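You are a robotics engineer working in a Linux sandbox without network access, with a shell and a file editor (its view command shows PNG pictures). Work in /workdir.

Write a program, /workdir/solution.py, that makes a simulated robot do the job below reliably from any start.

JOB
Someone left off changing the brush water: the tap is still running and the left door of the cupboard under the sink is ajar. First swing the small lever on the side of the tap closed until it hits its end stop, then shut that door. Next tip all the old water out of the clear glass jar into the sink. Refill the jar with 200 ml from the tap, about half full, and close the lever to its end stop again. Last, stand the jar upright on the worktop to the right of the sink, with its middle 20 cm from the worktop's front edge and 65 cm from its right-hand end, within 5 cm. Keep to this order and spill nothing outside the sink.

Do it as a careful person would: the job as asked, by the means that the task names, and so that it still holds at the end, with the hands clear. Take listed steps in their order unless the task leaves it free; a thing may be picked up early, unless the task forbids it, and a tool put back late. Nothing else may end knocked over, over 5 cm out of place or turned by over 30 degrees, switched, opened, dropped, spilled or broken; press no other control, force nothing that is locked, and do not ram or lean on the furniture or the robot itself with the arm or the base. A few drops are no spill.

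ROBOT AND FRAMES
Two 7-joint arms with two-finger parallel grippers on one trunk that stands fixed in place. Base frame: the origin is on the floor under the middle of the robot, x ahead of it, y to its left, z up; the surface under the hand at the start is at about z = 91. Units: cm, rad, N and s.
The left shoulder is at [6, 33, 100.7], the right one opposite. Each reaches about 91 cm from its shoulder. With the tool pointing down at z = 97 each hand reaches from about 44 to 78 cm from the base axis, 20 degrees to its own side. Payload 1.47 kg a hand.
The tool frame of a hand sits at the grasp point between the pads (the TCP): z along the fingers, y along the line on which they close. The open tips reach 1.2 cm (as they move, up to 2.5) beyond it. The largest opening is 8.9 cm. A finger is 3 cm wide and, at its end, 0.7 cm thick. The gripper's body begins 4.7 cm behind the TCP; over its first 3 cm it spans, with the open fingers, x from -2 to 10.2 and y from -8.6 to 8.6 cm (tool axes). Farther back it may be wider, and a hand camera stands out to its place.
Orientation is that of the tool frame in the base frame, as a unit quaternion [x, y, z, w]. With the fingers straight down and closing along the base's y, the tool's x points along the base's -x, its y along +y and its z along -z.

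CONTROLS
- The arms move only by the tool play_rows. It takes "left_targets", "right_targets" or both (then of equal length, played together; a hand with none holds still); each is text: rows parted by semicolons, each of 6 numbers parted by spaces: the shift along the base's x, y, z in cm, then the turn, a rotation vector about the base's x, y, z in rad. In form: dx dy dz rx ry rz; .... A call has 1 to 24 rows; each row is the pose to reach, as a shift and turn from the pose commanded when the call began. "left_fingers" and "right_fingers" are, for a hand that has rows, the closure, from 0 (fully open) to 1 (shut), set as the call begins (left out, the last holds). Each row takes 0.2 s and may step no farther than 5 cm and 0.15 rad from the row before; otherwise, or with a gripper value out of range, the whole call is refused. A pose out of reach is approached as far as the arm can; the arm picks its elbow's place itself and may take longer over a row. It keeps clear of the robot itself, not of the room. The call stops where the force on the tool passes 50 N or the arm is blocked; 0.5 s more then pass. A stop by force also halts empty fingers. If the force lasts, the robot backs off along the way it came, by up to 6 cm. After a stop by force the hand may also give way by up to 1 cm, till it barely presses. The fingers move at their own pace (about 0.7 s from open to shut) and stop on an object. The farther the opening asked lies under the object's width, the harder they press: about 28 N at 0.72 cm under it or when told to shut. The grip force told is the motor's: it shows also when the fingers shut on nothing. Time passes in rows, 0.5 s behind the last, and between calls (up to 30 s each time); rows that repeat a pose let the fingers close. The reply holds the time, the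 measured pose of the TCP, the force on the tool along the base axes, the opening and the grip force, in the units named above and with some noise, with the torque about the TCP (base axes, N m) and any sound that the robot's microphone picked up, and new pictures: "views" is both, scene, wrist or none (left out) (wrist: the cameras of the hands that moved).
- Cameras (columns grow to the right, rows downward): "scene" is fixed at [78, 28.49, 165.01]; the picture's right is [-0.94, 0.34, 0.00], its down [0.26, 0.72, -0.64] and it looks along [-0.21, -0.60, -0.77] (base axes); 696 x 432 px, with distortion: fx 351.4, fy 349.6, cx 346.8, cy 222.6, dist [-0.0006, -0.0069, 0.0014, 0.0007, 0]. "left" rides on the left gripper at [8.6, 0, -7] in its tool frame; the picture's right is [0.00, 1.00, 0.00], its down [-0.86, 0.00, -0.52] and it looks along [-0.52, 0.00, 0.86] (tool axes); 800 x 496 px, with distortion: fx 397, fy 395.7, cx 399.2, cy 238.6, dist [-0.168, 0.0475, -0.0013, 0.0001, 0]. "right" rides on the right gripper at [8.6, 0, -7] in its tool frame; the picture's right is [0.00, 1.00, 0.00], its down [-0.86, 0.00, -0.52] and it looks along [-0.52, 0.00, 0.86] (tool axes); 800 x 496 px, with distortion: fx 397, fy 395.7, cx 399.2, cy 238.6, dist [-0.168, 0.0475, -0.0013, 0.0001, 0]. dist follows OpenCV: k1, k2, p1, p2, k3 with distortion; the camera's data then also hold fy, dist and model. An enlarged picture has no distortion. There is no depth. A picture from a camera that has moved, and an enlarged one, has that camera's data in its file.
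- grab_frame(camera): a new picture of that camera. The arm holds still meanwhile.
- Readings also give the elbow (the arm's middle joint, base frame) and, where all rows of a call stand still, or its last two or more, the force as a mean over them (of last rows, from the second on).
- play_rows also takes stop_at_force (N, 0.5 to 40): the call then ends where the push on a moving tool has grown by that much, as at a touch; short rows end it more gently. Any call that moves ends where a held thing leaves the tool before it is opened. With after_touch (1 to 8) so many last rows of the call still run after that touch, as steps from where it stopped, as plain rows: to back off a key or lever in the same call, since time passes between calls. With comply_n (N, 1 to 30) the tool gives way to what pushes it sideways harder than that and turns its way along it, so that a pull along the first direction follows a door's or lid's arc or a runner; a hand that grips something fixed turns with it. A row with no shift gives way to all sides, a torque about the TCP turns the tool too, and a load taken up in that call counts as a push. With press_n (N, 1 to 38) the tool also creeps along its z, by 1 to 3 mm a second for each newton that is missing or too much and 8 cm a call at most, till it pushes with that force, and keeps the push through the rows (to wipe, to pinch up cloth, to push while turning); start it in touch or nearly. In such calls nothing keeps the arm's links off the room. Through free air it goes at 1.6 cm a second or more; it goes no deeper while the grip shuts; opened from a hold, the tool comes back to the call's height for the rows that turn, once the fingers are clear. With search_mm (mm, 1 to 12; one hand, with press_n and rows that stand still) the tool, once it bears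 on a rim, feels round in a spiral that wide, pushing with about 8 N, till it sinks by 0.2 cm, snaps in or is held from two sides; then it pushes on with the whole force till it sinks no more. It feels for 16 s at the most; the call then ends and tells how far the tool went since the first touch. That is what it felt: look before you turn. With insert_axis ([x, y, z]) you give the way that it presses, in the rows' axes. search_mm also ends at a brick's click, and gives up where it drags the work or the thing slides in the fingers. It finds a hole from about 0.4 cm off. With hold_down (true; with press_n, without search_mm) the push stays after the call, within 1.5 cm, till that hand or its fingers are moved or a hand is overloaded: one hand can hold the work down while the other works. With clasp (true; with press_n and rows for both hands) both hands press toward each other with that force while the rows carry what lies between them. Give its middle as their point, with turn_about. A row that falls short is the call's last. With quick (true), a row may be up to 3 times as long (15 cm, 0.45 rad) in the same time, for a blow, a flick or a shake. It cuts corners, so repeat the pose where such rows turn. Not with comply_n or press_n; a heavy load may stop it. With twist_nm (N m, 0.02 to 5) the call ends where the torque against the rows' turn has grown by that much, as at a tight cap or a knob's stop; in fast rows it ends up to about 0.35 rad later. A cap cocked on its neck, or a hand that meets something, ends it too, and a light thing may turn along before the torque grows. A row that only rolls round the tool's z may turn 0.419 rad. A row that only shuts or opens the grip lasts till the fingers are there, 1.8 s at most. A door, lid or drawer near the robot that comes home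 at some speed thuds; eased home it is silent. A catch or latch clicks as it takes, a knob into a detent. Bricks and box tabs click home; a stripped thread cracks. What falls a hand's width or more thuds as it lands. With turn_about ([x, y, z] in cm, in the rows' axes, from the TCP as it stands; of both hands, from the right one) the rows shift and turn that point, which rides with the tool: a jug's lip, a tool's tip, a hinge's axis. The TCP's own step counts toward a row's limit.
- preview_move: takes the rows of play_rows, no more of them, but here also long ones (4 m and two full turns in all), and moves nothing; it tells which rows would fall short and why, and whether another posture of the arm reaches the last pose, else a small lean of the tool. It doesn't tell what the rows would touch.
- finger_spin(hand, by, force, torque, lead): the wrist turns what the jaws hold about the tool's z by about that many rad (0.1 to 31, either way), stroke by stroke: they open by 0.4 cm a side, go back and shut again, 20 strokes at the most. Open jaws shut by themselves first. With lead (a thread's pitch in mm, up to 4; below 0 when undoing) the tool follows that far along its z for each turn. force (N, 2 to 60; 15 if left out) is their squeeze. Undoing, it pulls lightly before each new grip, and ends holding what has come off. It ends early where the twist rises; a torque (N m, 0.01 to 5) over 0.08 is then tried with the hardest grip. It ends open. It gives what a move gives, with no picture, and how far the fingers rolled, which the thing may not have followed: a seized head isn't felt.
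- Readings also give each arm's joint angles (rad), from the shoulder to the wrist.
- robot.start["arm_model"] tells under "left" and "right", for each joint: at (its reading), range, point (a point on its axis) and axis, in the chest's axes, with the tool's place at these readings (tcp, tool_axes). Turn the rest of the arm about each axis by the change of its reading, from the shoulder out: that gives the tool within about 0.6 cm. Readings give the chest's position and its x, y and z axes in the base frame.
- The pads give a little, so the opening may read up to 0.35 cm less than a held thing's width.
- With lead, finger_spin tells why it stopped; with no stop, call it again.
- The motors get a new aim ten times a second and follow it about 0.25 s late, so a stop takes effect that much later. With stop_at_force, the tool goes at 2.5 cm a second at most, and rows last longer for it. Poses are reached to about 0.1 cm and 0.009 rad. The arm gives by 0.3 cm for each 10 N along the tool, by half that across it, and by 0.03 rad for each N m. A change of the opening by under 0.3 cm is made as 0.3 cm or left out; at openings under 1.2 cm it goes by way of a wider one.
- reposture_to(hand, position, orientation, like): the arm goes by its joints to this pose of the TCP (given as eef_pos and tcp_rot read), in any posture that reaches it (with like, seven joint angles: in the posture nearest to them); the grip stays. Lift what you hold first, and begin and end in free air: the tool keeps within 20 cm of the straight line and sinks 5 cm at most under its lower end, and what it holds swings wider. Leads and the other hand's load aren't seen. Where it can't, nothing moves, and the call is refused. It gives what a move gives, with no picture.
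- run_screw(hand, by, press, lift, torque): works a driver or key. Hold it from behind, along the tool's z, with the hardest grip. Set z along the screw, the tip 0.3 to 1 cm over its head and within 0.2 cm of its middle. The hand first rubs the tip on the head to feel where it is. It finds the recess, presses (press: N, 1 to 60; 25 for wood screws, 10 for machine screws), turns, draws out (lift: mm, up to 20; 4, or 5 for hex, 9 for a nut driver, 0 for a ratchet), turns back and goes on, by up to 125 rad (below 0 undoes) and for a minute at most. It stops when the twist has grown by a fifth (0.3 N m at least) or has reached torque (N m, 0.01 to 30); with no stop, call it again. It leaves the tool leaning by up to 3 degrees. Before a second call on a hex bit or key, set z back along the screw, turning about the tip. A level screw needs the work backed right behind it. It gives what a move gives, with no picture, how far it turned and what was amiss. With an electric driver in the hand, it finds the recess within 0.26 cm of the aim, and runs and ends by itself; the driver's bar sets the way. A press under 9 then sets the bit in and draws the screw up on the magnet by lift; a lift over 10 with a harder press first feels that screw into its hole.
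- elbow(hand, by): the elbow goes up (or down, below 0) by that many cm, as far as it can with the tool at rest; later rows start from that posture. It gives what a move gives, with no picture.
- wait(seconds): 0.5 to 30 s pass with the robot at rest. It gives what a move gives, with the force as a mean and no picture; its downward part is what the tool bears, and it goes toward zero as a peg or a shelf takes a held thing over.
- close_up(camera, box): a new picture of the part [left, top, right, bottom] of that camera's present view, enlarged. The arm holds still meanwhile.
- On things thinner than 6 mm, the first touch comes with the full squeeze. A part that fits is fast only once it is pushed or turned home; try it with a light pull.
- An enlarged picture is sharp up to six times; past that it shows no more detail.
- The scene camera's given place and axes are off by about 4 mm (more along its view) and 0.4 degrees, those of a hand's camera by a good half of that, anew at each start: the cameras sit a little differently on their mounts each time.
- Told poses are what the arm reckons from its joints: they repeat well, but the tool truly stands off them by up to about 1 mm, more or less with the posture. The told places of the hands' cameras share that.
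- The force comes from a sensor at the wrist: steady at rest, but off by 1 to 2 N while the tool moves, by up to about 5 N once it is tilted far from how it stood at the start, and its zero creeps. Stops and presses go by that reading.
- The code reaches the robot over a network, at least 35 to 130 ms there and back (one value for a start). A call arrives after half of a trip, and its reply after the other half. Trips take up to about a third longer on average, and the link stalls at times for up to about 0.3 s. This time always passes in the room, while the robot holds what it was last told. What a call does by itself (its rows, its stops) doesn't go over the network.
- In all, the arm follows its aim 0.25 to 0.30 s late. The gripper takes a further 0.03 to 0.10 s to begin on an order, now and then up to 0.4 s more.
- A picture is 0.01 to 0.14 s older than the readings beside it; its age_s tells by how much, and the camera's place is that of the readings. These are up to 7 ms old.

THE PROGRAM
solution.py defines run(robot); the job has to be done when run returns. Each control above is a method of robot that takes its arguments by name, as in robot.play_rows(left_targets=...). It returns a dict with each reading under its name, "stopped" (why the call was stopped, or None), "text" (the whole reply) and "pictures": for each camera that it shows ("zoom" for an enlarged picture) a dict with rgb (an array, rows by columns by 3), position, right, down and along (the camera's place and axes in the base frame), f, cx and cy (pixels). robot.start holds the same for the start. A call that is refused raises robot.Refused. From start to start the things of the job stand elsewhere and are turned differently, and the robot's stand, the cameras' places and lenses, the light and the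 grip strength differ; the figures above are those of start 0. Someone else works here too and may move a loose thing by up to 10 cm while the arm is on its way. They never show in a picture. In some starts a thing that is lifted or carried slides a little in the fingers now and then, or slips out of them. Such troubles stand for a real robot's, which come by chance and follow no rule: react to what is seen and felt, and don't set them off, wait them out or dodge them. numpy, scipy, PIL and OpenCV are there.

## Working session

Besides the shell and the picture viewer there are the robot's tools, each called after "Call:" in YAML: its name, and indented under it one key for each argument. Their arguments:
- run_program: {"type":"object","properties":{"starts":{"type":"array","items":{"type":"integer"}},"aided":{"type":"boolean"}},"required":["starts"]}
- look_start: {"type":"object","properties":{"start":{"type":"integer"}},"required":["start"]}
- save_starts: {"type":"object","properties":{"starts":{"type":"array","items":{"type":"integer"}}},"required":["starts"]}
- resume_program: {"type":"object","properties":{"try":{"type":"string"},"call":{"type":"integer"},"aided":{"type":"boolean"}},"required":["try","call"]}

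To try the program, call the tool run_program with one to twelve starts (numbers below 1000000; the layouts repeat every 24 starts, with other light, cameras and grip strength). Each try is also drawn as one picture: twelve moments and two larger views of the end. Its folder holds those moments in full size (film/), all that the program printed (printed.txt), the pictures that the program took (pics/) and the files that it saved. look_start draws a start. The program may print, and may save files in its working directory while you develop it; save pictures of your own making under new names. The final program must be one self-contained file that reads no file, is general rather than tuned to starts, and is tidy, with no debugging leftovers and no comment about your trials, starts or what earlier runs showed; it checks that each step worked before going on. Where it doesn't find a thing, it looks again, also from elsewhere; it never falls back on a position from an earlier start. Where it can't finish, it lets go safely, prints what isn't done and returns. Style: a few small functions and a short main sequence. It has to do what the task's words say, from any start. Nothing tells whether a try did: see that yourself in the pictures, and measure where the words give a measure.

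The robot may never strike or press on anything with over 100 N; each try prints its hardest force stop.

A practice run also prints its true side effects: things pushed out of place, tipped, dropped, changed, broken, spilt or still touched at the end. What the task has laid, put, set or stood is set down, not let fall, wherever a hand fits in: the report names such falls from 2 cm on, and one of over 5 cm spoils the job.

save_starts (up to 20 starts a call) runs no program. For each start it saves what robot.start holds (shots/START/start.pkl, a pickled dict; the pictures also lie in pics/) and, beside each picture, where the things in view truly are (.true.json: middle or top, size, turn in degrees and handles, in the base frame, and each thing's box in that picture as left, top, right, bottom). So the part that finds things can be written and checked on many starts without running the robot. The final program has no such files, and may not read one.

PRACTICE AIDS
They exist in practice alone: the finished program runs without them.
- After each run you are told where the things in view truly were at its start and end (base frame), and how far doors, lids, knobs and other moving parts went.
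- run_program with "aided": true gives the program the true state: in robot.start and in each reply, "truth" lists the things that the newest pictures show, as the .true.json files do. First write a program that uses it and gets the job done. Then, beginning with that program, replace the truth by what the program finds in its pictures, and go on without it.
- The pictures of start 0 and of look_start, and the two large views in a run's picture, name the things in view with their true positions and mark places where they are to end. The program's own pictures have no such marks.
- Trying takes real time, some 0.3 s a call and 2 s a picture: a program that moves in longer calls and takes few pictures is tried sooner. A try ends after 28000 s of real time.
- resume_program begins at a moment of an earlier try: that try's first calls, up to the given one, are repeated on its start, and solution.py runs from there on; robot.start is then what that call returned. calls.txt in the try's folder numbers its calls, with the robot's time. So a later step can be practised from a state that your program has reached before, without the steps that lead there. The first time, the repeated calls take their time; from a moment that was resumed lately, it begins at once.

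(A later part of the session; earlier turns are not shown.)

View /workdir/dbg/scene0.png

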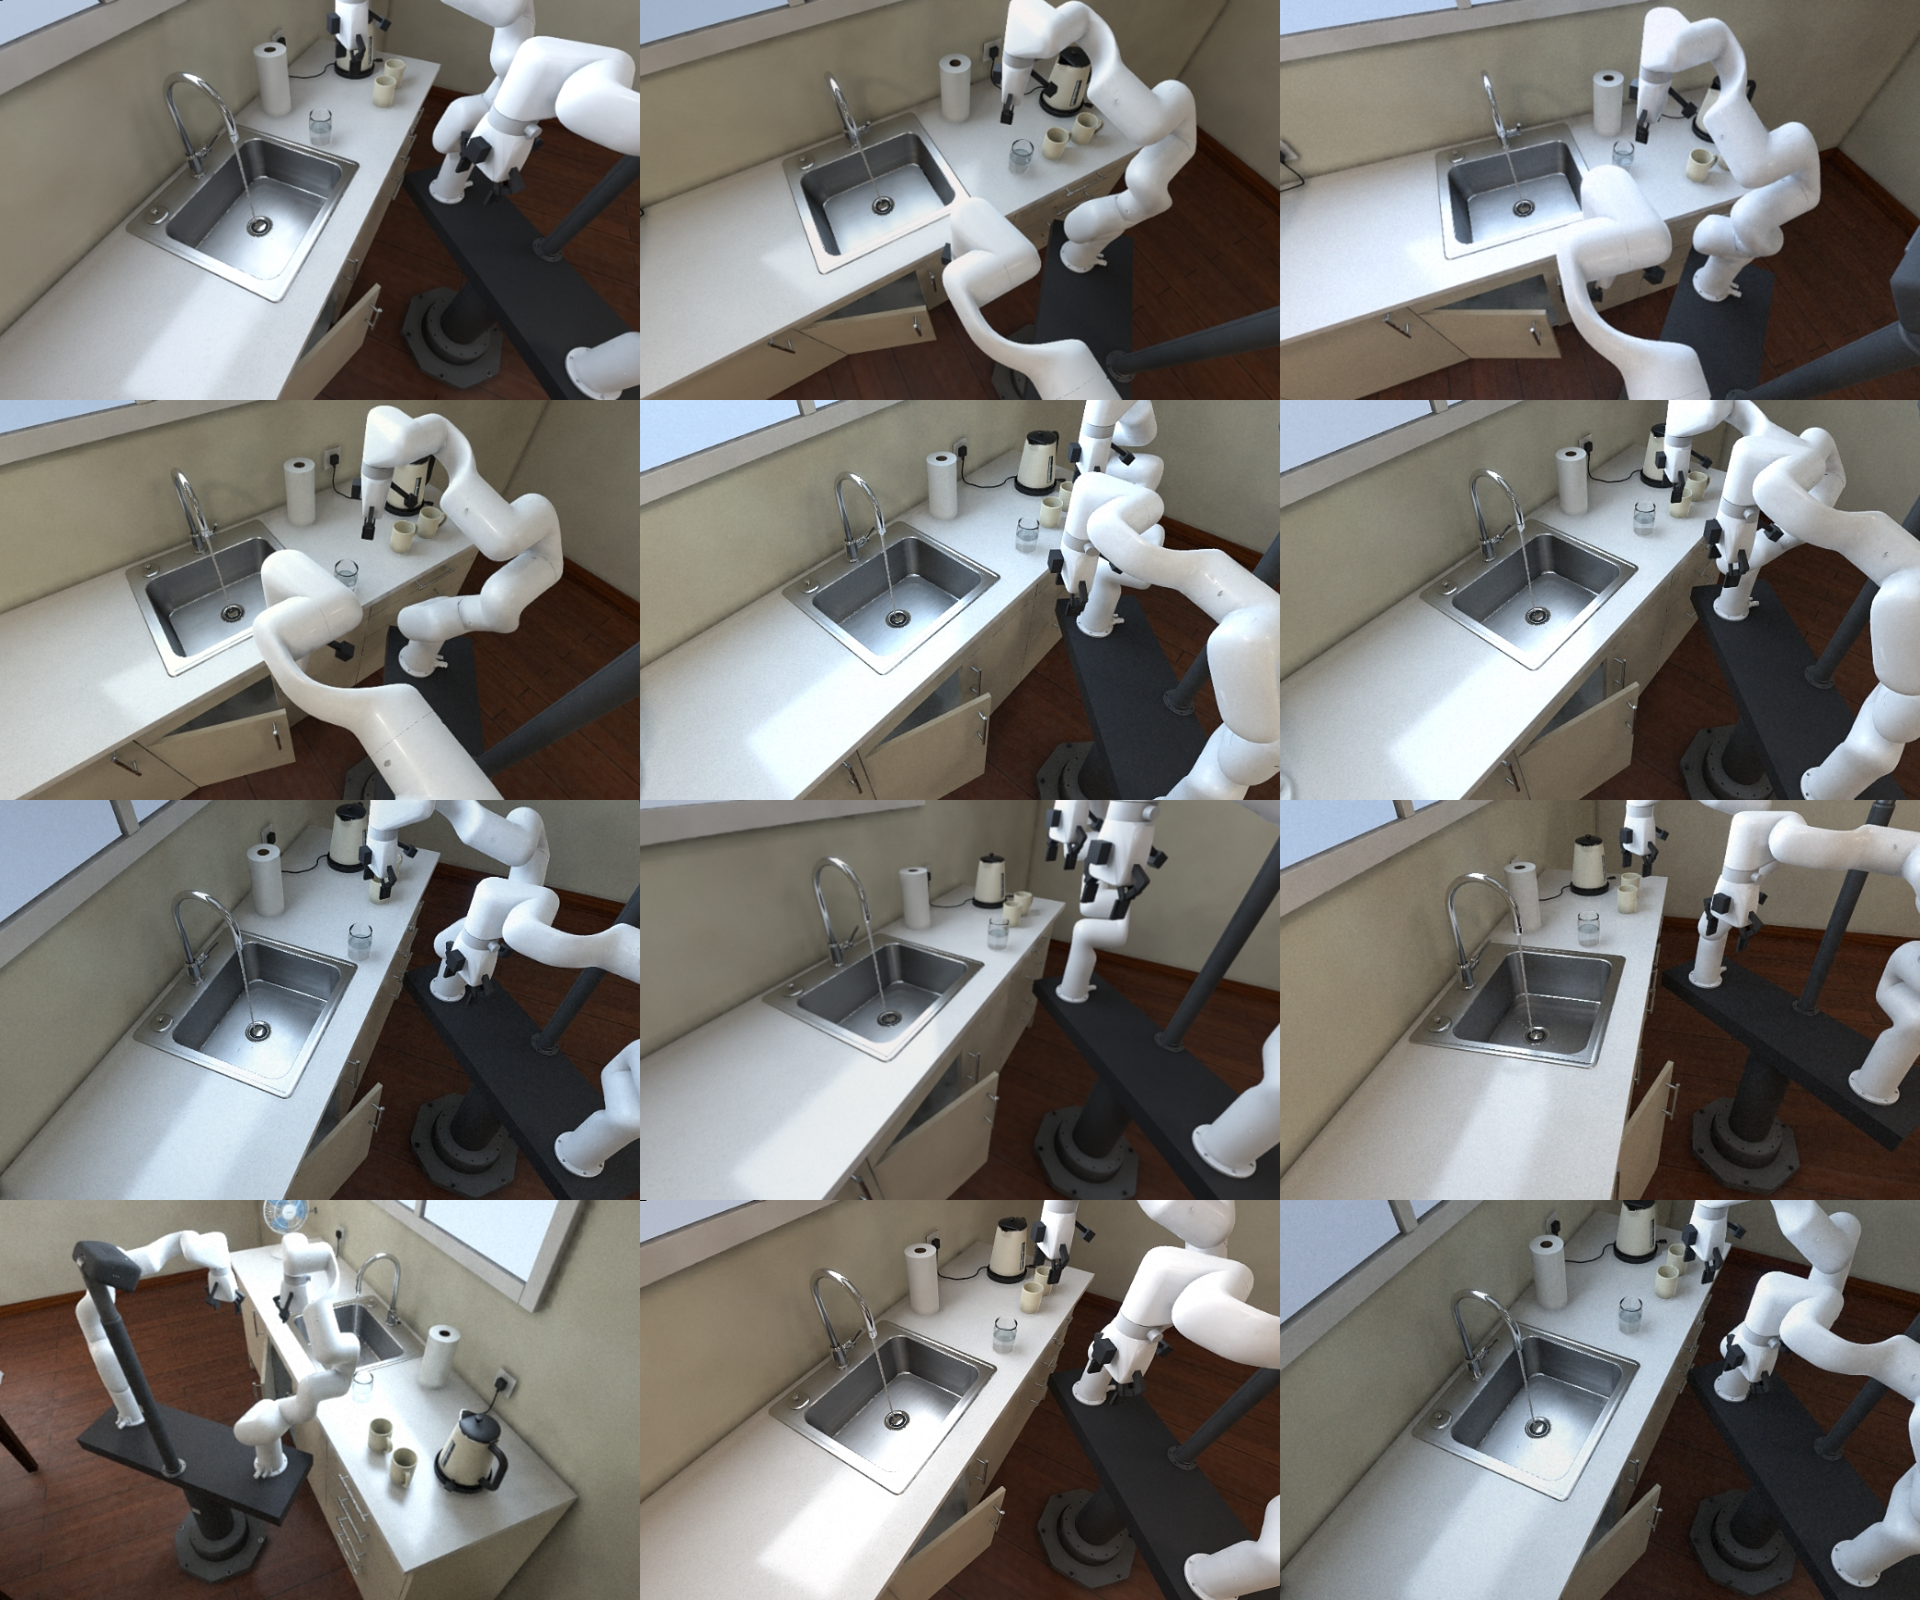

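View /workdir/dbg/scene1.png

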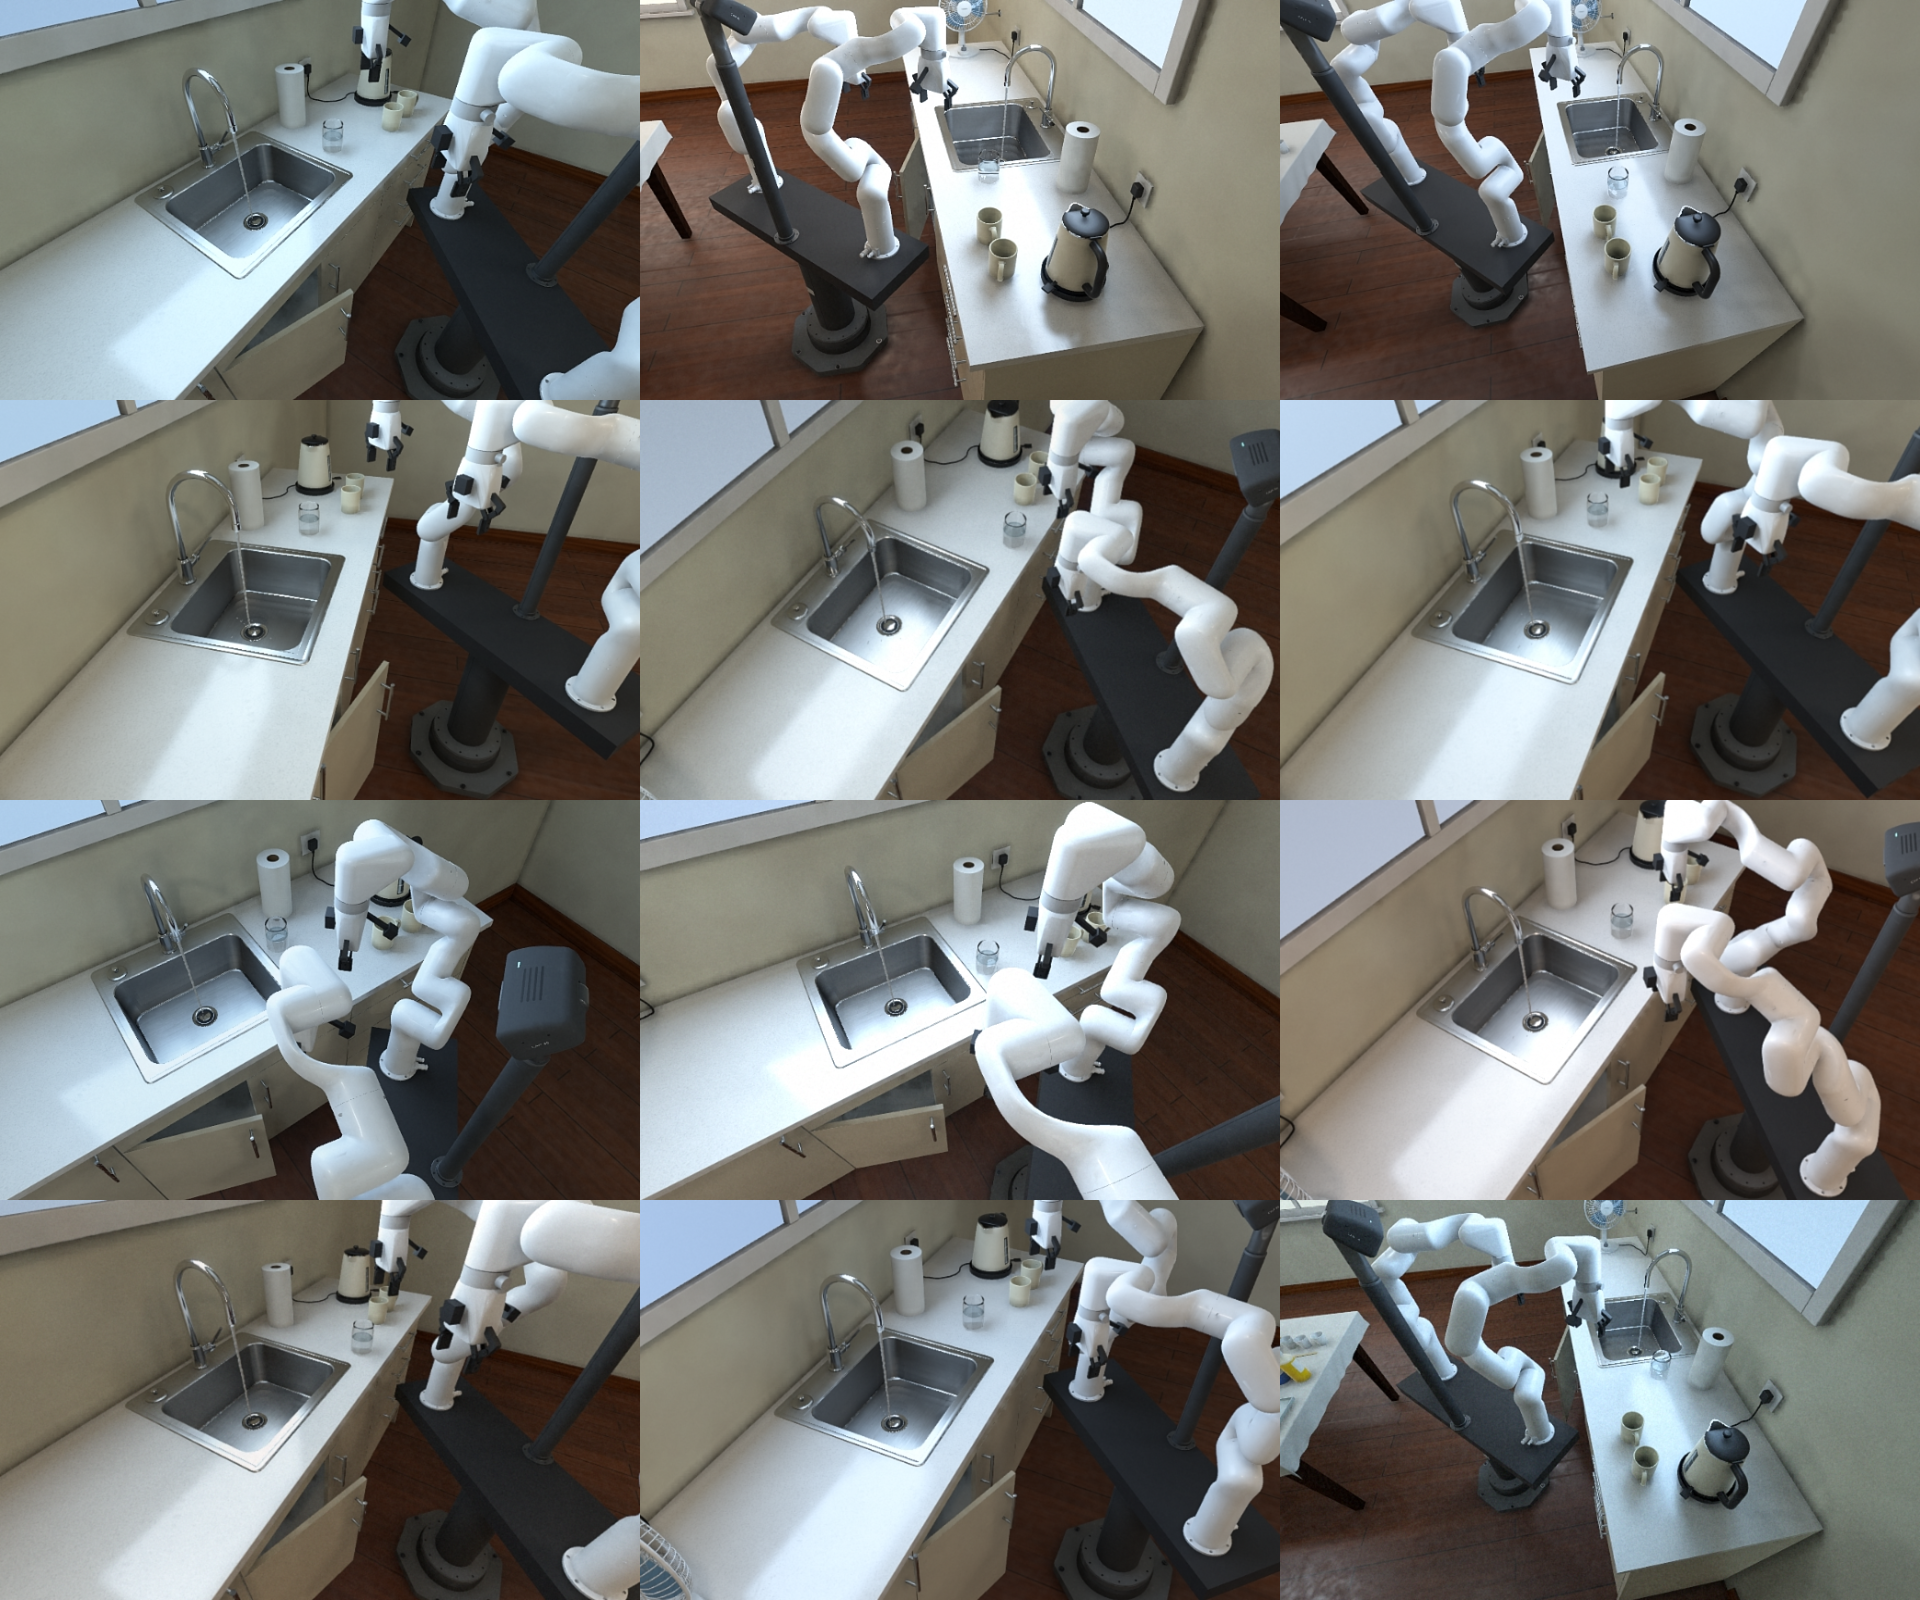

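```bash
cd /workdir; cat > summ2.py <<'E'
import pickle, json, numpy as np
for s in range(24):
    d=pickle.load(open(f'shots/{s}/start.pkl','rb'))
    T={}
    for c in ['scene','left','right']:
        for t in json.load(open(f'shots/{s}/pics/000_{c}.true.json'))['things']: T[t['name']]=t
    sk=np.array(T['sink bowl']['centre'][:2]); yaw=np.radians(T['sink bowl']['yaw'])
    u=np.array([np.cos(yaw),np.sin(yaw)]); v=np.array([-u[1],u[0]])
    j=np.array(T['rinse jar']['centre'][:2])-sk
    print(s,sk,T['sink bowl']['yaw'],'jar',T['rinse jar']['centre'][:2],np.round([j@u,j@v],1),T['rinse jar']['size'],T['tap lever']['now'],T['left sink cupboard door']['now'],T.get('tap spout',{}).get('now'),'R',d['right_eef_pos'],np.round(d['right_joint angles'],1), [n for n in T if n not in('sink bowl','rinse jar','tap lever','left sink cupboard door','tap spout','right worktop','mug','kitchen roll')])
E
python3 summ2.py
```

```text
0 [ 73.7 -38.4] -135.0 jar [47.5, -57.4] [32.  -5.1] [7.7, 7.7, 10.5] 40.0 20.0 0.0 R [42.78, -49.06, 122.61] [-1.7 -0.3  1.   1.4  0.2  1.9  2.5] []
1 [ 80.8 -31.3] -135.0 jar [34.6, -54.0] [ 48.7 -16.6] [7.7, 7.7, 10.5] 40.0 20.0 None R [40.49, -47.32, 123.11] [-1.  -0.2  0.5  1.5  0.1  1.9  2.6] []
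2 [ 80.8 -31.3] -135.0 jar [49.8, -55.4] [39.  -4.9] [7.7, 7.7, 10.5] 40.0 20.0 None R [38.26, -40.45, 125.62] [-1.4 -0.5  0.7  1.5  0.3  2.   2.5] []
3 [ 73.7 -38.4] -135.0 jar [34.2, -45.5] [ 33.  -22.9] [7.7, 7.7, 10.5] 40.0 20.0 None R [29.14, -44.77, 119.72] [-1.  -0.7  0.3  1.9  0.2  1.9  2.4] []
4 [ 73.7 -38.4] -135.0 jar [28.4, -56.9] [ 45.1 -19. ] [7.7, 7.7, 10.5] 40.0 20.0 None R [21.56, -32.77, 128.69] [ 1.1 -0.8 -0.3  1.6 -0.3  2.3 -2.4] []
5 [ 73.7 -38.4] -135.0 jar [33.2, -62.2] [ 45.5 -11.8] [7.7, 7.7, 10.5] 40.0 20.0 None R [30.81, -43.47, 118.57] [-1.1 -0.7  0.4  1.9  0.2  1.8  2.4] []
6 [ 73.7 -38.4] -135.0 jar [36.9, -46.1] [ 31.5 -20.6] [7.7, 7.7, 10.5] 40.0 20.0 None R [35.96, -41.22, 121.29] [-1.2 -0.6  0.6  1.7  0.3  1.9  2.5] []
7 [ 77.3 -34.8] -135.0 jar [33.9, -49.4] [ 41.  -20.4] [7.7, 7.7, 10.5] 40.0 20.0 None R [26.43, -28.94, 126.19] [ 1.1 -0.7 -0.3  1.7 -0.3  2.2 -2.4] []
8 [ 73.7 -38.4] -135.0 jar [44.2, -57.1] [34.1 -7.6] [7.7, 7.7, 10.5] 40.0 20.0 None R [36.18, -41.99, 121.14] [-1.  -0.5  0.4  1.7  0.2  1.9  2.6] []
9 [ 73.7 -38.4] -135.0 jar [36.9, -58.0] [ 39.9 -12.2] [7.7, 7.7, 10.5] 40.0 20.0 None R [28.95, -36.13, 124.89] [ 1.4 -0.9 -0.5  1.7 -0.5  2.3 -2.4] []
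10 [ 77.3 -34.8] -135.0 jar [38.0, -47.4] [ 36.7 -18.9] [7.7, 7.7, 10.5] 40.0 20.0 None R [32.32, -39.44, 123.32] [-0.9 -0.6  0.4  1.7  0.2  2.   2.6] []
11 [ 73.7 -38.4] -135.0 jar [36.3, -58.3] [ 40.5 -12.4] [7.7, 7.7, 10.5] 40.0 20.0 None R [28.59, -36.36, 128.41] [-1.2 -0.6  0.4  1.5  0.3  2.2  2.5] []
12 [ 77.3 -34.8] -135.0 jar [47.4, -55.3] [35.6 -6.6] [7.7, 7.7, 10.5] 40.0 20.0 None R [38.65, -45.9, 123.06] [-1.  -0.3  0.5  1.5  0.2  1.9  2.6] []
13 [ 73.7 -38.4] -135.0 jar [43.3, -54.2] [ 32.7 -10.3] [7.7, 7.7, 10.5] 40.0 20.0 None R [31.19, -40.63, 123.29] [-1.  -0.6  0.4  1.7  0.2  2.   2.5] []
14 [ 73.7 -38.4] -135.0 jar [35.2, -65.3] [46.2 -8.2] [7.7, 7.7, 10.5] 40.0 20.0 None R [39.26, -40.69, 124.94] [-1.4 -0.5  0.8  1.5  0.3  2.   2.5] []
15 [ 73.7 -38.4] -135.0 jar [40.7, -63.7] [41.2 -5.4] [7.7, 7.7, 10.5] 40.0 20.0 None R [27.81, -40.93, 121.67] [-1.1 -0.7  0.3  1.9  0.2  2.   2.4] []
16 [ 73.7 -38.4] -135.0 jar [27.6, -51.8] [ 42.1 -23.1] [7.7, 7.7, 10.5] 40.0 20.0 None R [26.43, -28.86, 128.32] [ 1.1 -0.7 -0.3  1.6 -0.3  2.2 -2.5] []
17 [ 73.7 -38.4] -135.0 jar [41.2, -65.9] [42.4 -3.5] [7.7, 7.7, 10.5] 40.0 20.0 0.0 R [43.18, -48.08, 119.17] [-1.6 -0.4  0.9  1.6  0.3  1.8  2.5] []
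18 [ 73.7 -38.4] -135.0 jar [53.0, -63.3] [32.2  3. ] [7.7, 7.7, 10.5] 40.0 20.0 None R [25.29, -29.88, 127.85] [ 1.1 -0.7 -0.3  1.6 -0.3  2.2 -2.5] []
19 [ 73.7 -38.4] -135.0 jar [43.3, -54.5] [ 32.9 -10.1] [7.7, 7.7, 10.5] 40.0 20.0 None R [27.05, -28.3, 125.78] [ 1.3 -0.8 -0.4  1.7 -0.3  2.2 -2.3] []
20 [ 73.7 -38.4] -135.0 jar [40.2, -59.0] [38.3 -9.1] [7.7, 7.7, 10.5] 40.0 20.0 None R [29.86, -45.03, 119.66] [-1.1 -0.6  0.3  1.9  0.2  1.9  2.4] []
21 [ 73.7 -38.4] -135.0 jar [32.4, -49.8] [ 37.3 -21.1] [7.7, 7.7, 10.5] 40.0 20.0 None R [31.77, -38.7, 118.61] [-0.9 -0.7  0.4  1.9  0.2  1.9  2.6] []
22 [ 73.7 -38.4] -135.0 jar [38.7, -63.0] [42.1 -7.4] [7.7, 7.7, 10.5] 40.0 20.0 None R [28.1, -36.69, 128.08] [-1.2 -0.7  0.4  1.6  0.3  2.2  2.5] []
23 [ 73.7 -38.4] -135.0 jar [50.3, -64.6] [35.1  2. ] [7.7, 7.7, 10.5] 40.0 20.0 None R [29.23, -44.72, 119.66] [-1.  -0.7  0.3  1.9  0.2  1.9  2.4] []
```

```bash
cd /workdir; mkdir -p dev; cat > dev/base.py <<'E'
import pickle
import numpy as np, cv2
from scipy.spatial.transform import Rotation as Rot, Slerp
np.set_printoptions(precision=2, suppress=True, linewidth=160)
UP = np.array([0., 0., 1.])

def unit(v):
    v = np.asarray(v, float); return v / np.linalg.norm(v)

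def tool(azimuth, pitch, roll=0.):
    """degrees; camera on top at roll 0"""
    return Rot.from_euler('ZYZ', [azimuth, 90 + pitch, 180 + roll], degrees=True)

class Arm:
    def __init__(s, robot, side):
        s.robot, s.side, s.last = robot, side, robot.start
    @property
    def pos(s): return np.array(s.last[s.side + '_eef_pos'], float)
    @property
    def rot(s): return Rot.from_quat(s.last[s.side + '_tcp_rot'])
    @property
    def force(s): return np.array(s.last[s.side + '_force'], float)
    @property
    def moment(s): return np.array(s.last[s.side + '_moment'], float)
    @property
    def gap(s): return s.last[s.side + '_finger_gap']
    @property
    def q(s): return np.array(s.last[s.side + '_joint angles'])
    def play(s, poses, fingers=None, **kw):
        p0, r0 = s.pos, s.rot
        rows = '; '.join(' '.join('%.4f' % v for v in (*(p - p0), *(r * r0.inv()).as_rotvec())) for p, r in poses)
        kw[s.side + '_targets'] = rows
        if fingers is not None: kw[s.side + '_fingers'] = fingers
        s.last = s.robot.play_rows(**kw)
        return s.last
    def path(s, way, step=3.5, turn=0.12):
        out = []; p0, r0 = s.pos, s.rot
        for p, r in way:
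            p = np.asarray(p, float); rv = (r * r0.inv()).as_rotvec()
            n = max(1, int(np.ceil(max(np.linalg.norm(p - p0) / step, np.linalg.norm(rv) / turn))))
            out += [(p0 + (p - p0) * k / n, Rot.from_rotvec(rv * k / n) * r0) for k in range(1, n + 1)]
            p0, r0 = p, r
        return out
    def go(s, *way, step=3.5, turn=0.12, fingers=None, **kw):
        poses = s.path(way, step, turn)
        for i in range(0, len(poses), 24):
            s.play(poses[i:i + 24], fingers, **kw)
            if s.last['stopped']:
                print('STOPPED', s.last['stopped']); break
        return s.last
    def repost(s, p, r, like=None):
        kw = {} if like is None else {'like': list(map(float, like))}
        s.last = s.robot.reposture_to(hand=s.side, position=[float(v) for v in p], orientation=[float(v) for v in r.as_quat()], **kw)
        return s.last
    def wait(s, t):
        s.last = s.robot.wait(seconds=t); return s.last
    def show(s, tag=''):
        print(tag, 't', s.last['time'], 'p', s.pos, 'z', s.rot.as_matrix()[:, 2], 'F', s.force, 'M', s.moment, 'gap', s.gap, 'q', s.q, 'elbow', s.last[s.side + '_elbow'], s.last['stopped'])

class Frame:
    def __init__(s, x, y, yaw):
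        s.o = np.array([x, y, 0.]); s.yaw = yaw
        s.R = Rot.from_euler('z', yaw, degrees=True)
        s.U, s.V = s.R.apply([1, 0, 0]), s.R.apply([0, 1, 0])
    def w(s, *p): return s.o + s.R.apply(np.array(p if len(p) > 1 else p[0], float))
    def l(s, p): return s.R.inv().apply(np.array(p, float) - s.o)

def truth(reply, name):
    t = reply['truth']
    t = t['things'] if isinstance(t, dict) and 'things' in t else t
    for x in t:
        if x['name'] == name: return x

def true_frame(robot):
    t = truth(robot.start, 'sink bowl')
    return Frame(*t['centre'][:2], t['yaw'])

SAVED = {}
def snap(robot, cam, name, box=None):
    r = robot.grab_frame(camera=cam) if box is None else robot.close_up(camera=cam, box=box)
    pic = r['pictures'][cam if box is None else 'zoom']
    pickle.dump(pic, open(name + '.pkl', 'wb'))
    cv2.imwrite('my_' + name + '.png', pic['rgb'][..., ::-1])
    return pic
E
cat > dev/kin.py <<'E'
import pickle, numpy as np
from scipy.spatial.transform import Rotation as Rot
from scipy.optimize import least_squares
M=pickle.load(open('/workdir/shots/0/start.pkl','rb'))['arm_model']
def fk(side,q):
    m=M[side]; R=np.eye(3); t=np.array([0,0,100.7]); pts=[]
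    for i in range(7):
        p=np.array(m['point'][i]); a=np.array(m['axis'][i]); a=a/np.linalg.norm(a)
        pts.append(R@p+t)
        Ri=Rot.from_rotvec(a*(q[i]-m['at'][i])).as_matrix()
        t=t+R@(p-Ri@p); R=R@Ri
    return R@np.array(m['tcp'])+t, Rot.from_matrix(R@np.array(m['tool_axes']).T), np.array(pts)
def ik(side,p,r,like):
    rg=np.array(M[side]['range'])
    def f(q):
        P,R,_=fk(side,q)
        return np.r_[P-p,30*(R*r.inv()).as_rotvec(),0.05*(q-like)]
    s=least_squares(f,np.clip(like,rg[:,0]+.01,rg[:,1]-.01),bounds=(rg[:,0],rg[:,1]))
    return s.x,np.linalg.norm(s.fun[:6])
E
cd dev; python3 -c "
from base import *; from kin import *
print(tool(0,0).as_matrix(), tool(0,90,180).as_quat())
for sx,sy in [(73.7,-38.4),(80.8,-31.3)]:
    F=Frame(sx,sy,-135)
    for name,p,az,pi,ro in [('look',F.w(25,-15,118),-10,45,0),('lever',F.w(6.4,17.9,102.8),-15,20,0),('sink',F.w(0,4.3,82),-5,45,0),('jar',F.w(45,-20,99.5),-40,45,0),('jar',F.w(42,-23,99.5),-40,45,0),('jar',F.w(32,3,99.5),-35,45,0),('pour',F.w(5,-5,102),0,10,140)]:
        q,e=ik('right',p,tool(az,pi,ro),np.array([0,0,0,1.2,0,0.3,0]))
        print(name,p,q,round(e,2),fk('right',q)[2][[3,4]].ravel())
"; cd ..; python3 -c "
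import cv2
im=cv2.imread('shots/3/pics/000_scene.png')[0:200,330:530]
im2=cv2.imread('shots/15/pics/000_scene.png')[0:200,380:580]
import numpy as np
cv2.imwrite('dbg/a.png',cv2.resize(np.hstack([im,im2]),None,fx=3,fy=3,interpolation=cv2.INTER_CUBIC))"
```

```text
[[-0. -0.  1.]
 [ 0. -1.  0.]
 [ 1.  0.  0.]] [ 0. -1.  0. -0.]
look [ 45.42 -45.47 118.  ] [-0.14 -0.76 -0.16  2.42 -0.03  0.7  -0.11] 0.0 [-10.46 -31.48 125.45  23.11 -40.7  130.11]
lever [ 81.83 -55.58 102.8 ] [-0.34  0.67  0.04  1.61 -0.1  -0.36  0.05] 0.0 [ 27.06 -40.26 120.44  56.82 -49.25 104.11]
sink [ 76.74 -41.44  82.  ] [-0.17  0.74  0.05  1.84 -0.05 -0.22 -0.01] 0.0 [ 29.26 -36.81 118.88  54.01 -39.33  94.08]
jar [ 27.74 -56.08  99.5 ] [-0.74 -1.25 -0.2   3.13 -0.14  0.47 -0.09] 0.0 [-14.06 -16.21 114.89  10.69 -40.9  111.6 ]
jar [ 27.74 -51.84  99.5 ] [-0.42 -1.56 -0.42  3.16 -0.7   0.8   0.4 ] 0.0 [-21.58 -23.01 105.72   8.67 -39.7  112.01]
jar [ 53.19 -63.15  99.5 ] [-0.42 -0.06 -0.2   2.4  -0.37  0.01  0.36] 0.0 [  8.66 -35.31 130.25  33.25 -52.43 111.92]
pour [ 66.63 -38.4  102.  ] [-0.01  0.05 -0.1   2.22  2.92  0.53 -0.53] 0.0 [ 12.58 -33.59 129.72  43.62 -37.1  113.67]
look [ 52.52 -38.37 118.  ] [-0.12 -0.56  0.02  2.3  -0.07  0.62  0.12] 0.0 [ -4.97 -31.58 128.33  29.92 -35.26 130.12]
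lever [ 88.93 -48.48 102.8 ] [-0.02  0.87 -0.23  1.28  0.13 -0.21  0.07] 0.0 [ 31.62 -34.71 115.74  63.89 -42.3  104.12]
sink [ 83.84 -34.34  82.  ] [ 0.08  0.92 -0.12  1.5   0.05 -0.05  0.09] 0.0 [ 32.4  -31.42 114.35  61.06 -33.02  94.1 ]
jar [ 34.84 -48.98  99.5 ] [-0.56 -1.13  0.15  3.09 -0.12  0.41  0.35] 0.0 [-14.21 -19.48 117.86  15.92 -36.51 111.91]
jar [ 34.84 -44.74  99.5 ] [-0.43 -1.25  0.26  3.11 -0.12  0.55  0.52] 0.0 [-17.2  -20.74 114.75  15.48 -33.38 112.29]
jar [ 60.29 -56.05  99.5 ] [-0.16  0.04 -0.29  2.23 -0.83  0.14  0.94] 0.0 [ 11.81 -35.47 129.79  39.88 -49.25 113.8 ]
pour [ 73.73 -31.3  102.  ] [-0.57  0.62  0.79  2.11  0.23 -0.91  1.9 ] 0.0 [ 24.84 -40.53 122.48  48.29 -27.34  99.91]
```

View /workdir/dbg/a.png

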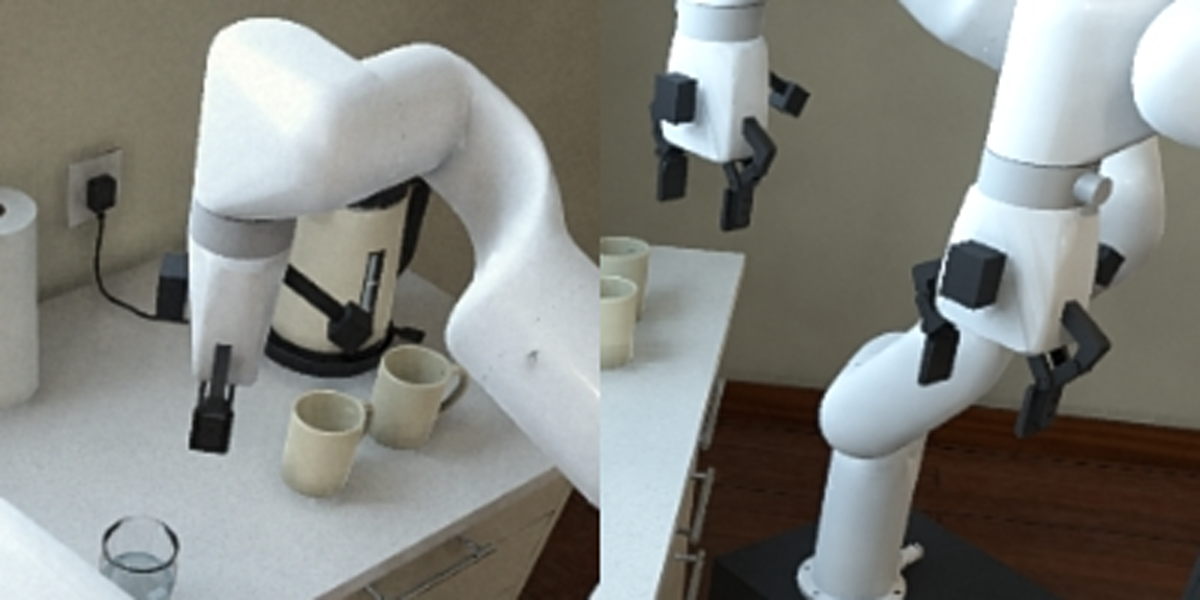

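```bash
cd /workdir; cat > dev/e1.py <<'E'
def run(robot):
    F = true_frame(robot)
    R, L = Arm(robot, 'right'), Arm(robot, 'left')
    R.repost(F.w(25,-15,118), tool(-10,45), like=[-.14,-.76,-.16,2.42,0,.7,-.1]); R.show('look')
    snap(robot,'right','a'); snap(robot,'scene','a_s')
    R.go((F.w(14,4,104), tool(-15,15))); R.show('near lever')
    snap(robot,'right','b'); snap(robot,'right','bz',[250,50,550,300]); snap(robot,'scene','b_s')
    R.go((F.w(22,12,104), tool(10,15))); R.show('side lever')
    snap(robot,'right','c'); snap(robot,'right','cz',[200,50,500,300])
    R.go((F.w(12,-8,102), tool(-5,30))); R.show('sink')
    snap(robot,'right','d')
    R.go((F.w(35,-20,120), tool(-60,30))); R.show('right end')
    snap(robot,'right','e')
    for k in range(6):
        R.wait(1.0); R.show('rest')
    print(R.last['text'])
    print(robot.preview_move(right_targets='10 0 0 0 0 0; 60 0 0 0 0 0')['text'])
E
cat dev/base.py dev/e1.py > solution.py
```

```text
(no output)
```

Call:
run_program:
  starts: [0]
  aided: true

```text
start 0: the program ran to its end; ended at 23 s after 21 calls; force stops 0; side effects: none; picture: runs/003_start0/film.png
truly, at the start (base frame, cm): tap lever middle [85.1, -58.2, 97.7], turned to 40.0 degrees (shut 0.0, open 40.0); left sink cupboard door middle [65.3, 1.5, 44.3], turned to 20.0 degrees (shut 0.0, open 94.0); rinse jar middle [47.5, -57.4, 96.2], turned -68.0 degrees; sink bowl middle [73.7, -38.4, 75.2], turned -135.0 degrees; right worktop top [25.7, -85.5, 91.0], turned -135.0 degrees; kitchen roll middle [57.3, -81.3, 102.5], turned 135.0 degrees; tap spout middle [84.7, -49.4, 118.2], turned to 0.0 degrees (shut 0.0, open 60.0); mug middle [15.6, -72.1, 95.7], turned -135.0 degrees
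truly, at the end (base frame, cm): tap lever middle [85.1, -58.2, 97.7], turned to 40.0 degrees (shut 0.0, open 40.0); left sink cupboard door middle [65.3, 1.5, 44.3], turned to 20.0 degrees (shut 0.0, open 94.0); rinse jar middle [47.9, -60.5, 96.2], turned -46.0 degrees; sink bowl middle [73.7, -38.4, 75.2], turned -135.0 degrees; right worktop top [25.7, -85.5, 91.0], turned -135.0 degrees; mug middle [15.6, -72.1, 95.7], turned -135.0 degrees; kitchen roll middle [57.3, -81.3, 102.5], turned 135.0 degrees
truly, parts that move: tap lever turns from 0 (shut) to 40 (open) degrees: 40 at the start, 40 to 40 on the way, 40 at the end; left sink cupboard door turns from 0 (shut) to 94 (open) degrees: 20 at the start, 20 to 20 on the way, 20 at the end; tap spout turns from 0 (shut) to 60 (open) degrees: 0 at the start, 0 to 0 on the way, 0 at the end
.88 q [-0.41  0.75 -0.59  1.51 -1.2  -1.2   1.07] elbow [26.11, -44.99, 119.11] None
sink t 10.6 p [ 59.49 -41.3  101.87] z [ 0.87 -0.07 -0.5 ] F [ 0.2 -0.1 -0.9] M [-0.01 -0.09  0.02] gap 8.88 q [ 0.2  -0.1  -0.45  2.59 -0.31 -0.41  0.16] elbow [8.11, -34.9, 130.3] None
right end t 13.5 p [ 34.8  -49.11 120.  ] z [ 0.43 -0.75 -0.5 ] F [ 1.6  0.3 -0.6] M [-0.09  0.08 -0.19] gap 8.88 q [-1.17 -1.37  0.56  2.61  0.36  0.79  0.23] elbow [-2.19, -6.3, 110.99] None
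rest t 15.2 p [ 34.84 -49.11 119.97] z [ 0.43 -0.75 -0.5 ] F [ 1.4  0.1 -0.7] M [-0.08  0.07 -0.16] gap 8.88 q [-1.17 -1.36  0.56  2.61  0.36  0.79  0.23] elbow [-2.19, -6.3, 110.99] None
rest t 16.8 p [ 34.84 -49.11 119.97] z [ 0.43 -0.75 -0.5 ] F [ 1.6  0.2 -0.6] M [-0.08  0.09 -0.19] gap 8.88 q [-1.17 -1.36  0.56  2.61  0.36  0.79  0.23] elbow [-2.19, -6.3, 110.99] None
rest t 18.4 p [ 34.84 -49.11 119.97] z [ 0.43 -0.75 -0.5 ] F [ 1.5  0.4 -0.6] M [-0.09  0.08 -0.19] gap 8.88 q [-1.17 -1.36  0.56  2.61  0.36  0.79  0.23] elbow [-2.19, -6.3, 110.99] None
rest t 20.0 p [ 34.84 -49.11 119.97] z [ 0.43 -0.75 -0.5 ] F [ 1.4  0.2 -0.6] M [-0.07  0.08 -0.16] gap 8.88 q [-1.17 -1.36  0.56  2.61  0.36  0.79  0.23] elbow [-2.19, -6.3, 110.99] None
rest t 21.6 p [ 34.84 -49.11 119.97] z [ 0.43 -0.75 -0.5 ] F [ 1.4  0.1 -0.6] M [-0.08  0.07 -0.17] gap 8.88 q [-1.17 -1.36  0.56  2.61  0.36  0.79  0.23] elbow [-2.19, -6.3, 110.99] None
rest t 23.2 p [ 34.84 -49.11 119.97] z [ 0.43 -0.75 -0.5 ] F [ 1.6  0.2 -0.7] M [-0.09  0.07 -0.18] gap 8.88 q [-1.17 -1.36  0.56  2.61  0.36  0.79  0.23] elbow [-2.19, -6.3, 110.99] None
time: 23.2
left_eef_pos: [31.7, -4.66, 116.05]
left_tcp_rot: [0.0, 1.0, 0.0, 0.001]
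left_force: [0.1, 0.0, -0.4]
left_mean force: [0.0, 0.0, -0.3]
left_moment: [0.0, 0.01, 0.0]
left_finger_gap: 8.88
left_grasp_force: 0.0
left_joint angles: [0.881, -0.026, 0.089, 1.513, 0.002, 1.655, -2.171]
left_elbow: [8.5, 29.3, 130.1]
right_eef_pos: [34.84, -49.11, 119.97]
right_tcp_rot: [0.748, -0.435, 0.434, 0.251]
right_force: [1.6, 0.2, -0.7]
right_mean force: [1.55, 0.22, -0.61]
right_moment: [-0.09, 0.07, -0.18]
right_finger_gap: 8.88
right_grasp_force: 0.1
right_joint angles: [-1.171, -1.365, 0.56, 2.606, 0.365, 0.789, 0.229]
right_elbow: [-2.19, -6.3, 110.99]
chest position: [0.01, 0.01, 100.7]
chest axes: [[1.0, 0.0, 0.0], [0.0, 1.0, 0.0], [0.0, 0.0, 1.0]]
right hand would fall short: row 2 (row 2: the arm is stretched; short by 13.3 cm and 0.0 rad; no clear posture reaches the last pose from here)
```

```bash
cd /workdir; ls runs/003_start0 runs/003_start0/pics; head -4 runs/003_start0/printed.txt; cat runs/003_start0/calls.txt | cut -c1-150; cat > mont.py <<'E'
import sys,cv2,numpy as np
out,cols,w=sys.argv[1],int(sys.argv[2]),int(sys.argv[3])
ims=[cv2.imread(f) for f in sys.argv[4:]]
h=int(w*0.62)
def fit(i,f):
    s=min(w/i.shape[1],h/i.shape[0]); j=cv2.resize(i,None,fx=s,fy=s,interpolation=cv2.INTER_AREA if s<1 else cv2.INTER_CUBIC)[:h,:w]
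    o=np.zeros((h,w,3),np.uint8); o[:j.shape[0],:j.shape[1]]=j
    cv2.putText(o,'/'.join(f.replace('/pics','').split('/')[-2:])[:40],(3,12),0,0.4,(0,255,255),1); return o
ims=[fit(i,f) for i,f in zip(ims,sys.argv[4:])]
while len(ims)%cols: ims.append(np.zeros_like(ims[0]))
cv2.imwrite(out,np.vstack([np.hstack(ims[i:i+cols]) for i in range(0,len(ims),cols)]))
E
cd runs/003_start0; python3 ../../mont.py ../../dbg/m.png 2 800 my_a.png my_b.png my_bz.png my_c.png my_d.png my_e.png
```

```text
runs/003_start0:
a.pkl
a_s.pkl
b.pkl
b_s.pkl
bz.pkl
c.pkl
calls.txt
cz.pkl
d.pkl
e.pkl
film
film.png
my_a.png
my_a_s.png
my_b.png
my_b_s.png
my_bz.png
my_c.png
my_cz.png
my_d.png
my_e.png
pics
printed.txt
solution.py

runs/003_start0/pics:
000_left.json
000_left.png
000_right.json
000_right.png
000_scene.json
000_scene.png
002_right.json
002_right.png
003_scene.json
003_scene.png
005_right.json
005_right.png
006_zoom.json
006_zoom.png
007_scene.json
007_scene.png
009_right.json
009_right.png
010_zoom.json
010_zoom.png
012_right.json
012_right.png
015_right.json
015_right.png
look t 3.8 p [ 45.41 -45.44 118.02] z [ 0.7  -0.12 -0.7 ] F [ 0.4 -0.2 -0.5] M [ 0.01 -0.02  0.01] gap 8.88 q [-0.16 -0.76 -0.14  2.42 -0.01  0.7  -0.12] elbow [-10.4, -31.18, 125.51] None
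near lever t 6.2 p [ 66.59 -51.23 104.  ] z [ 0.93 -0.25 -0.26] F [ 0.6  0.1 -1.3] M [-0.03 -0.13 -0.04] gap 8.88 q [ 0.34  0.34 -0.78  2.3  -0.29 -0.77  0.41] elbow [19.7, -32.1, 127.1] None
side lever t 8.1 p [ 66.69 -62.21 104.08] z [ 0.95  0.17 -0.26] F [ 0.2  0.  -1.5] M [ 0.04 -0.23  0.02] gap 8.88 q [-0.41  0.75 -0.59  1.51 -1.2  -1.2   1.07] elbow [26.11, -44.99, 119.11] None
sink t 10.6 p [ 59.49 -41.3  101.87] z [ 0.87 -0.07 -0.5 ] F [ 0.2 -0.1 -0.9] M [-0.01 -0.09  0.02] gap 8.88 q [ 0.2  -0.1  -0.45  2.59 -0.31 -0.41  0.16] elbow [8.11, -34.9, 130.3] None
1 3.8 s reposture_to
2 3.9 s grab_frame
3 4.0 s grab_frame
4 6.2 s play_rows
5 6.3 s grab_frame
6 6.5 s close_up
7 6.6 s grab_frame
8 8.1 s play_rows
9 8.2 s grab_frame
10 8.3 s close_up
11 10.6 s play_rows
12 10.6 s grab_frame
13 13.5 s play_rows
14 13.6 s grab_frame
15 15.2 s wait
16 16.8 s wait
17 18.4 s wait
18 20.0 s wait
19 21.6 s wait
20 23.2 s wait
21 23.3 s preview_move
```

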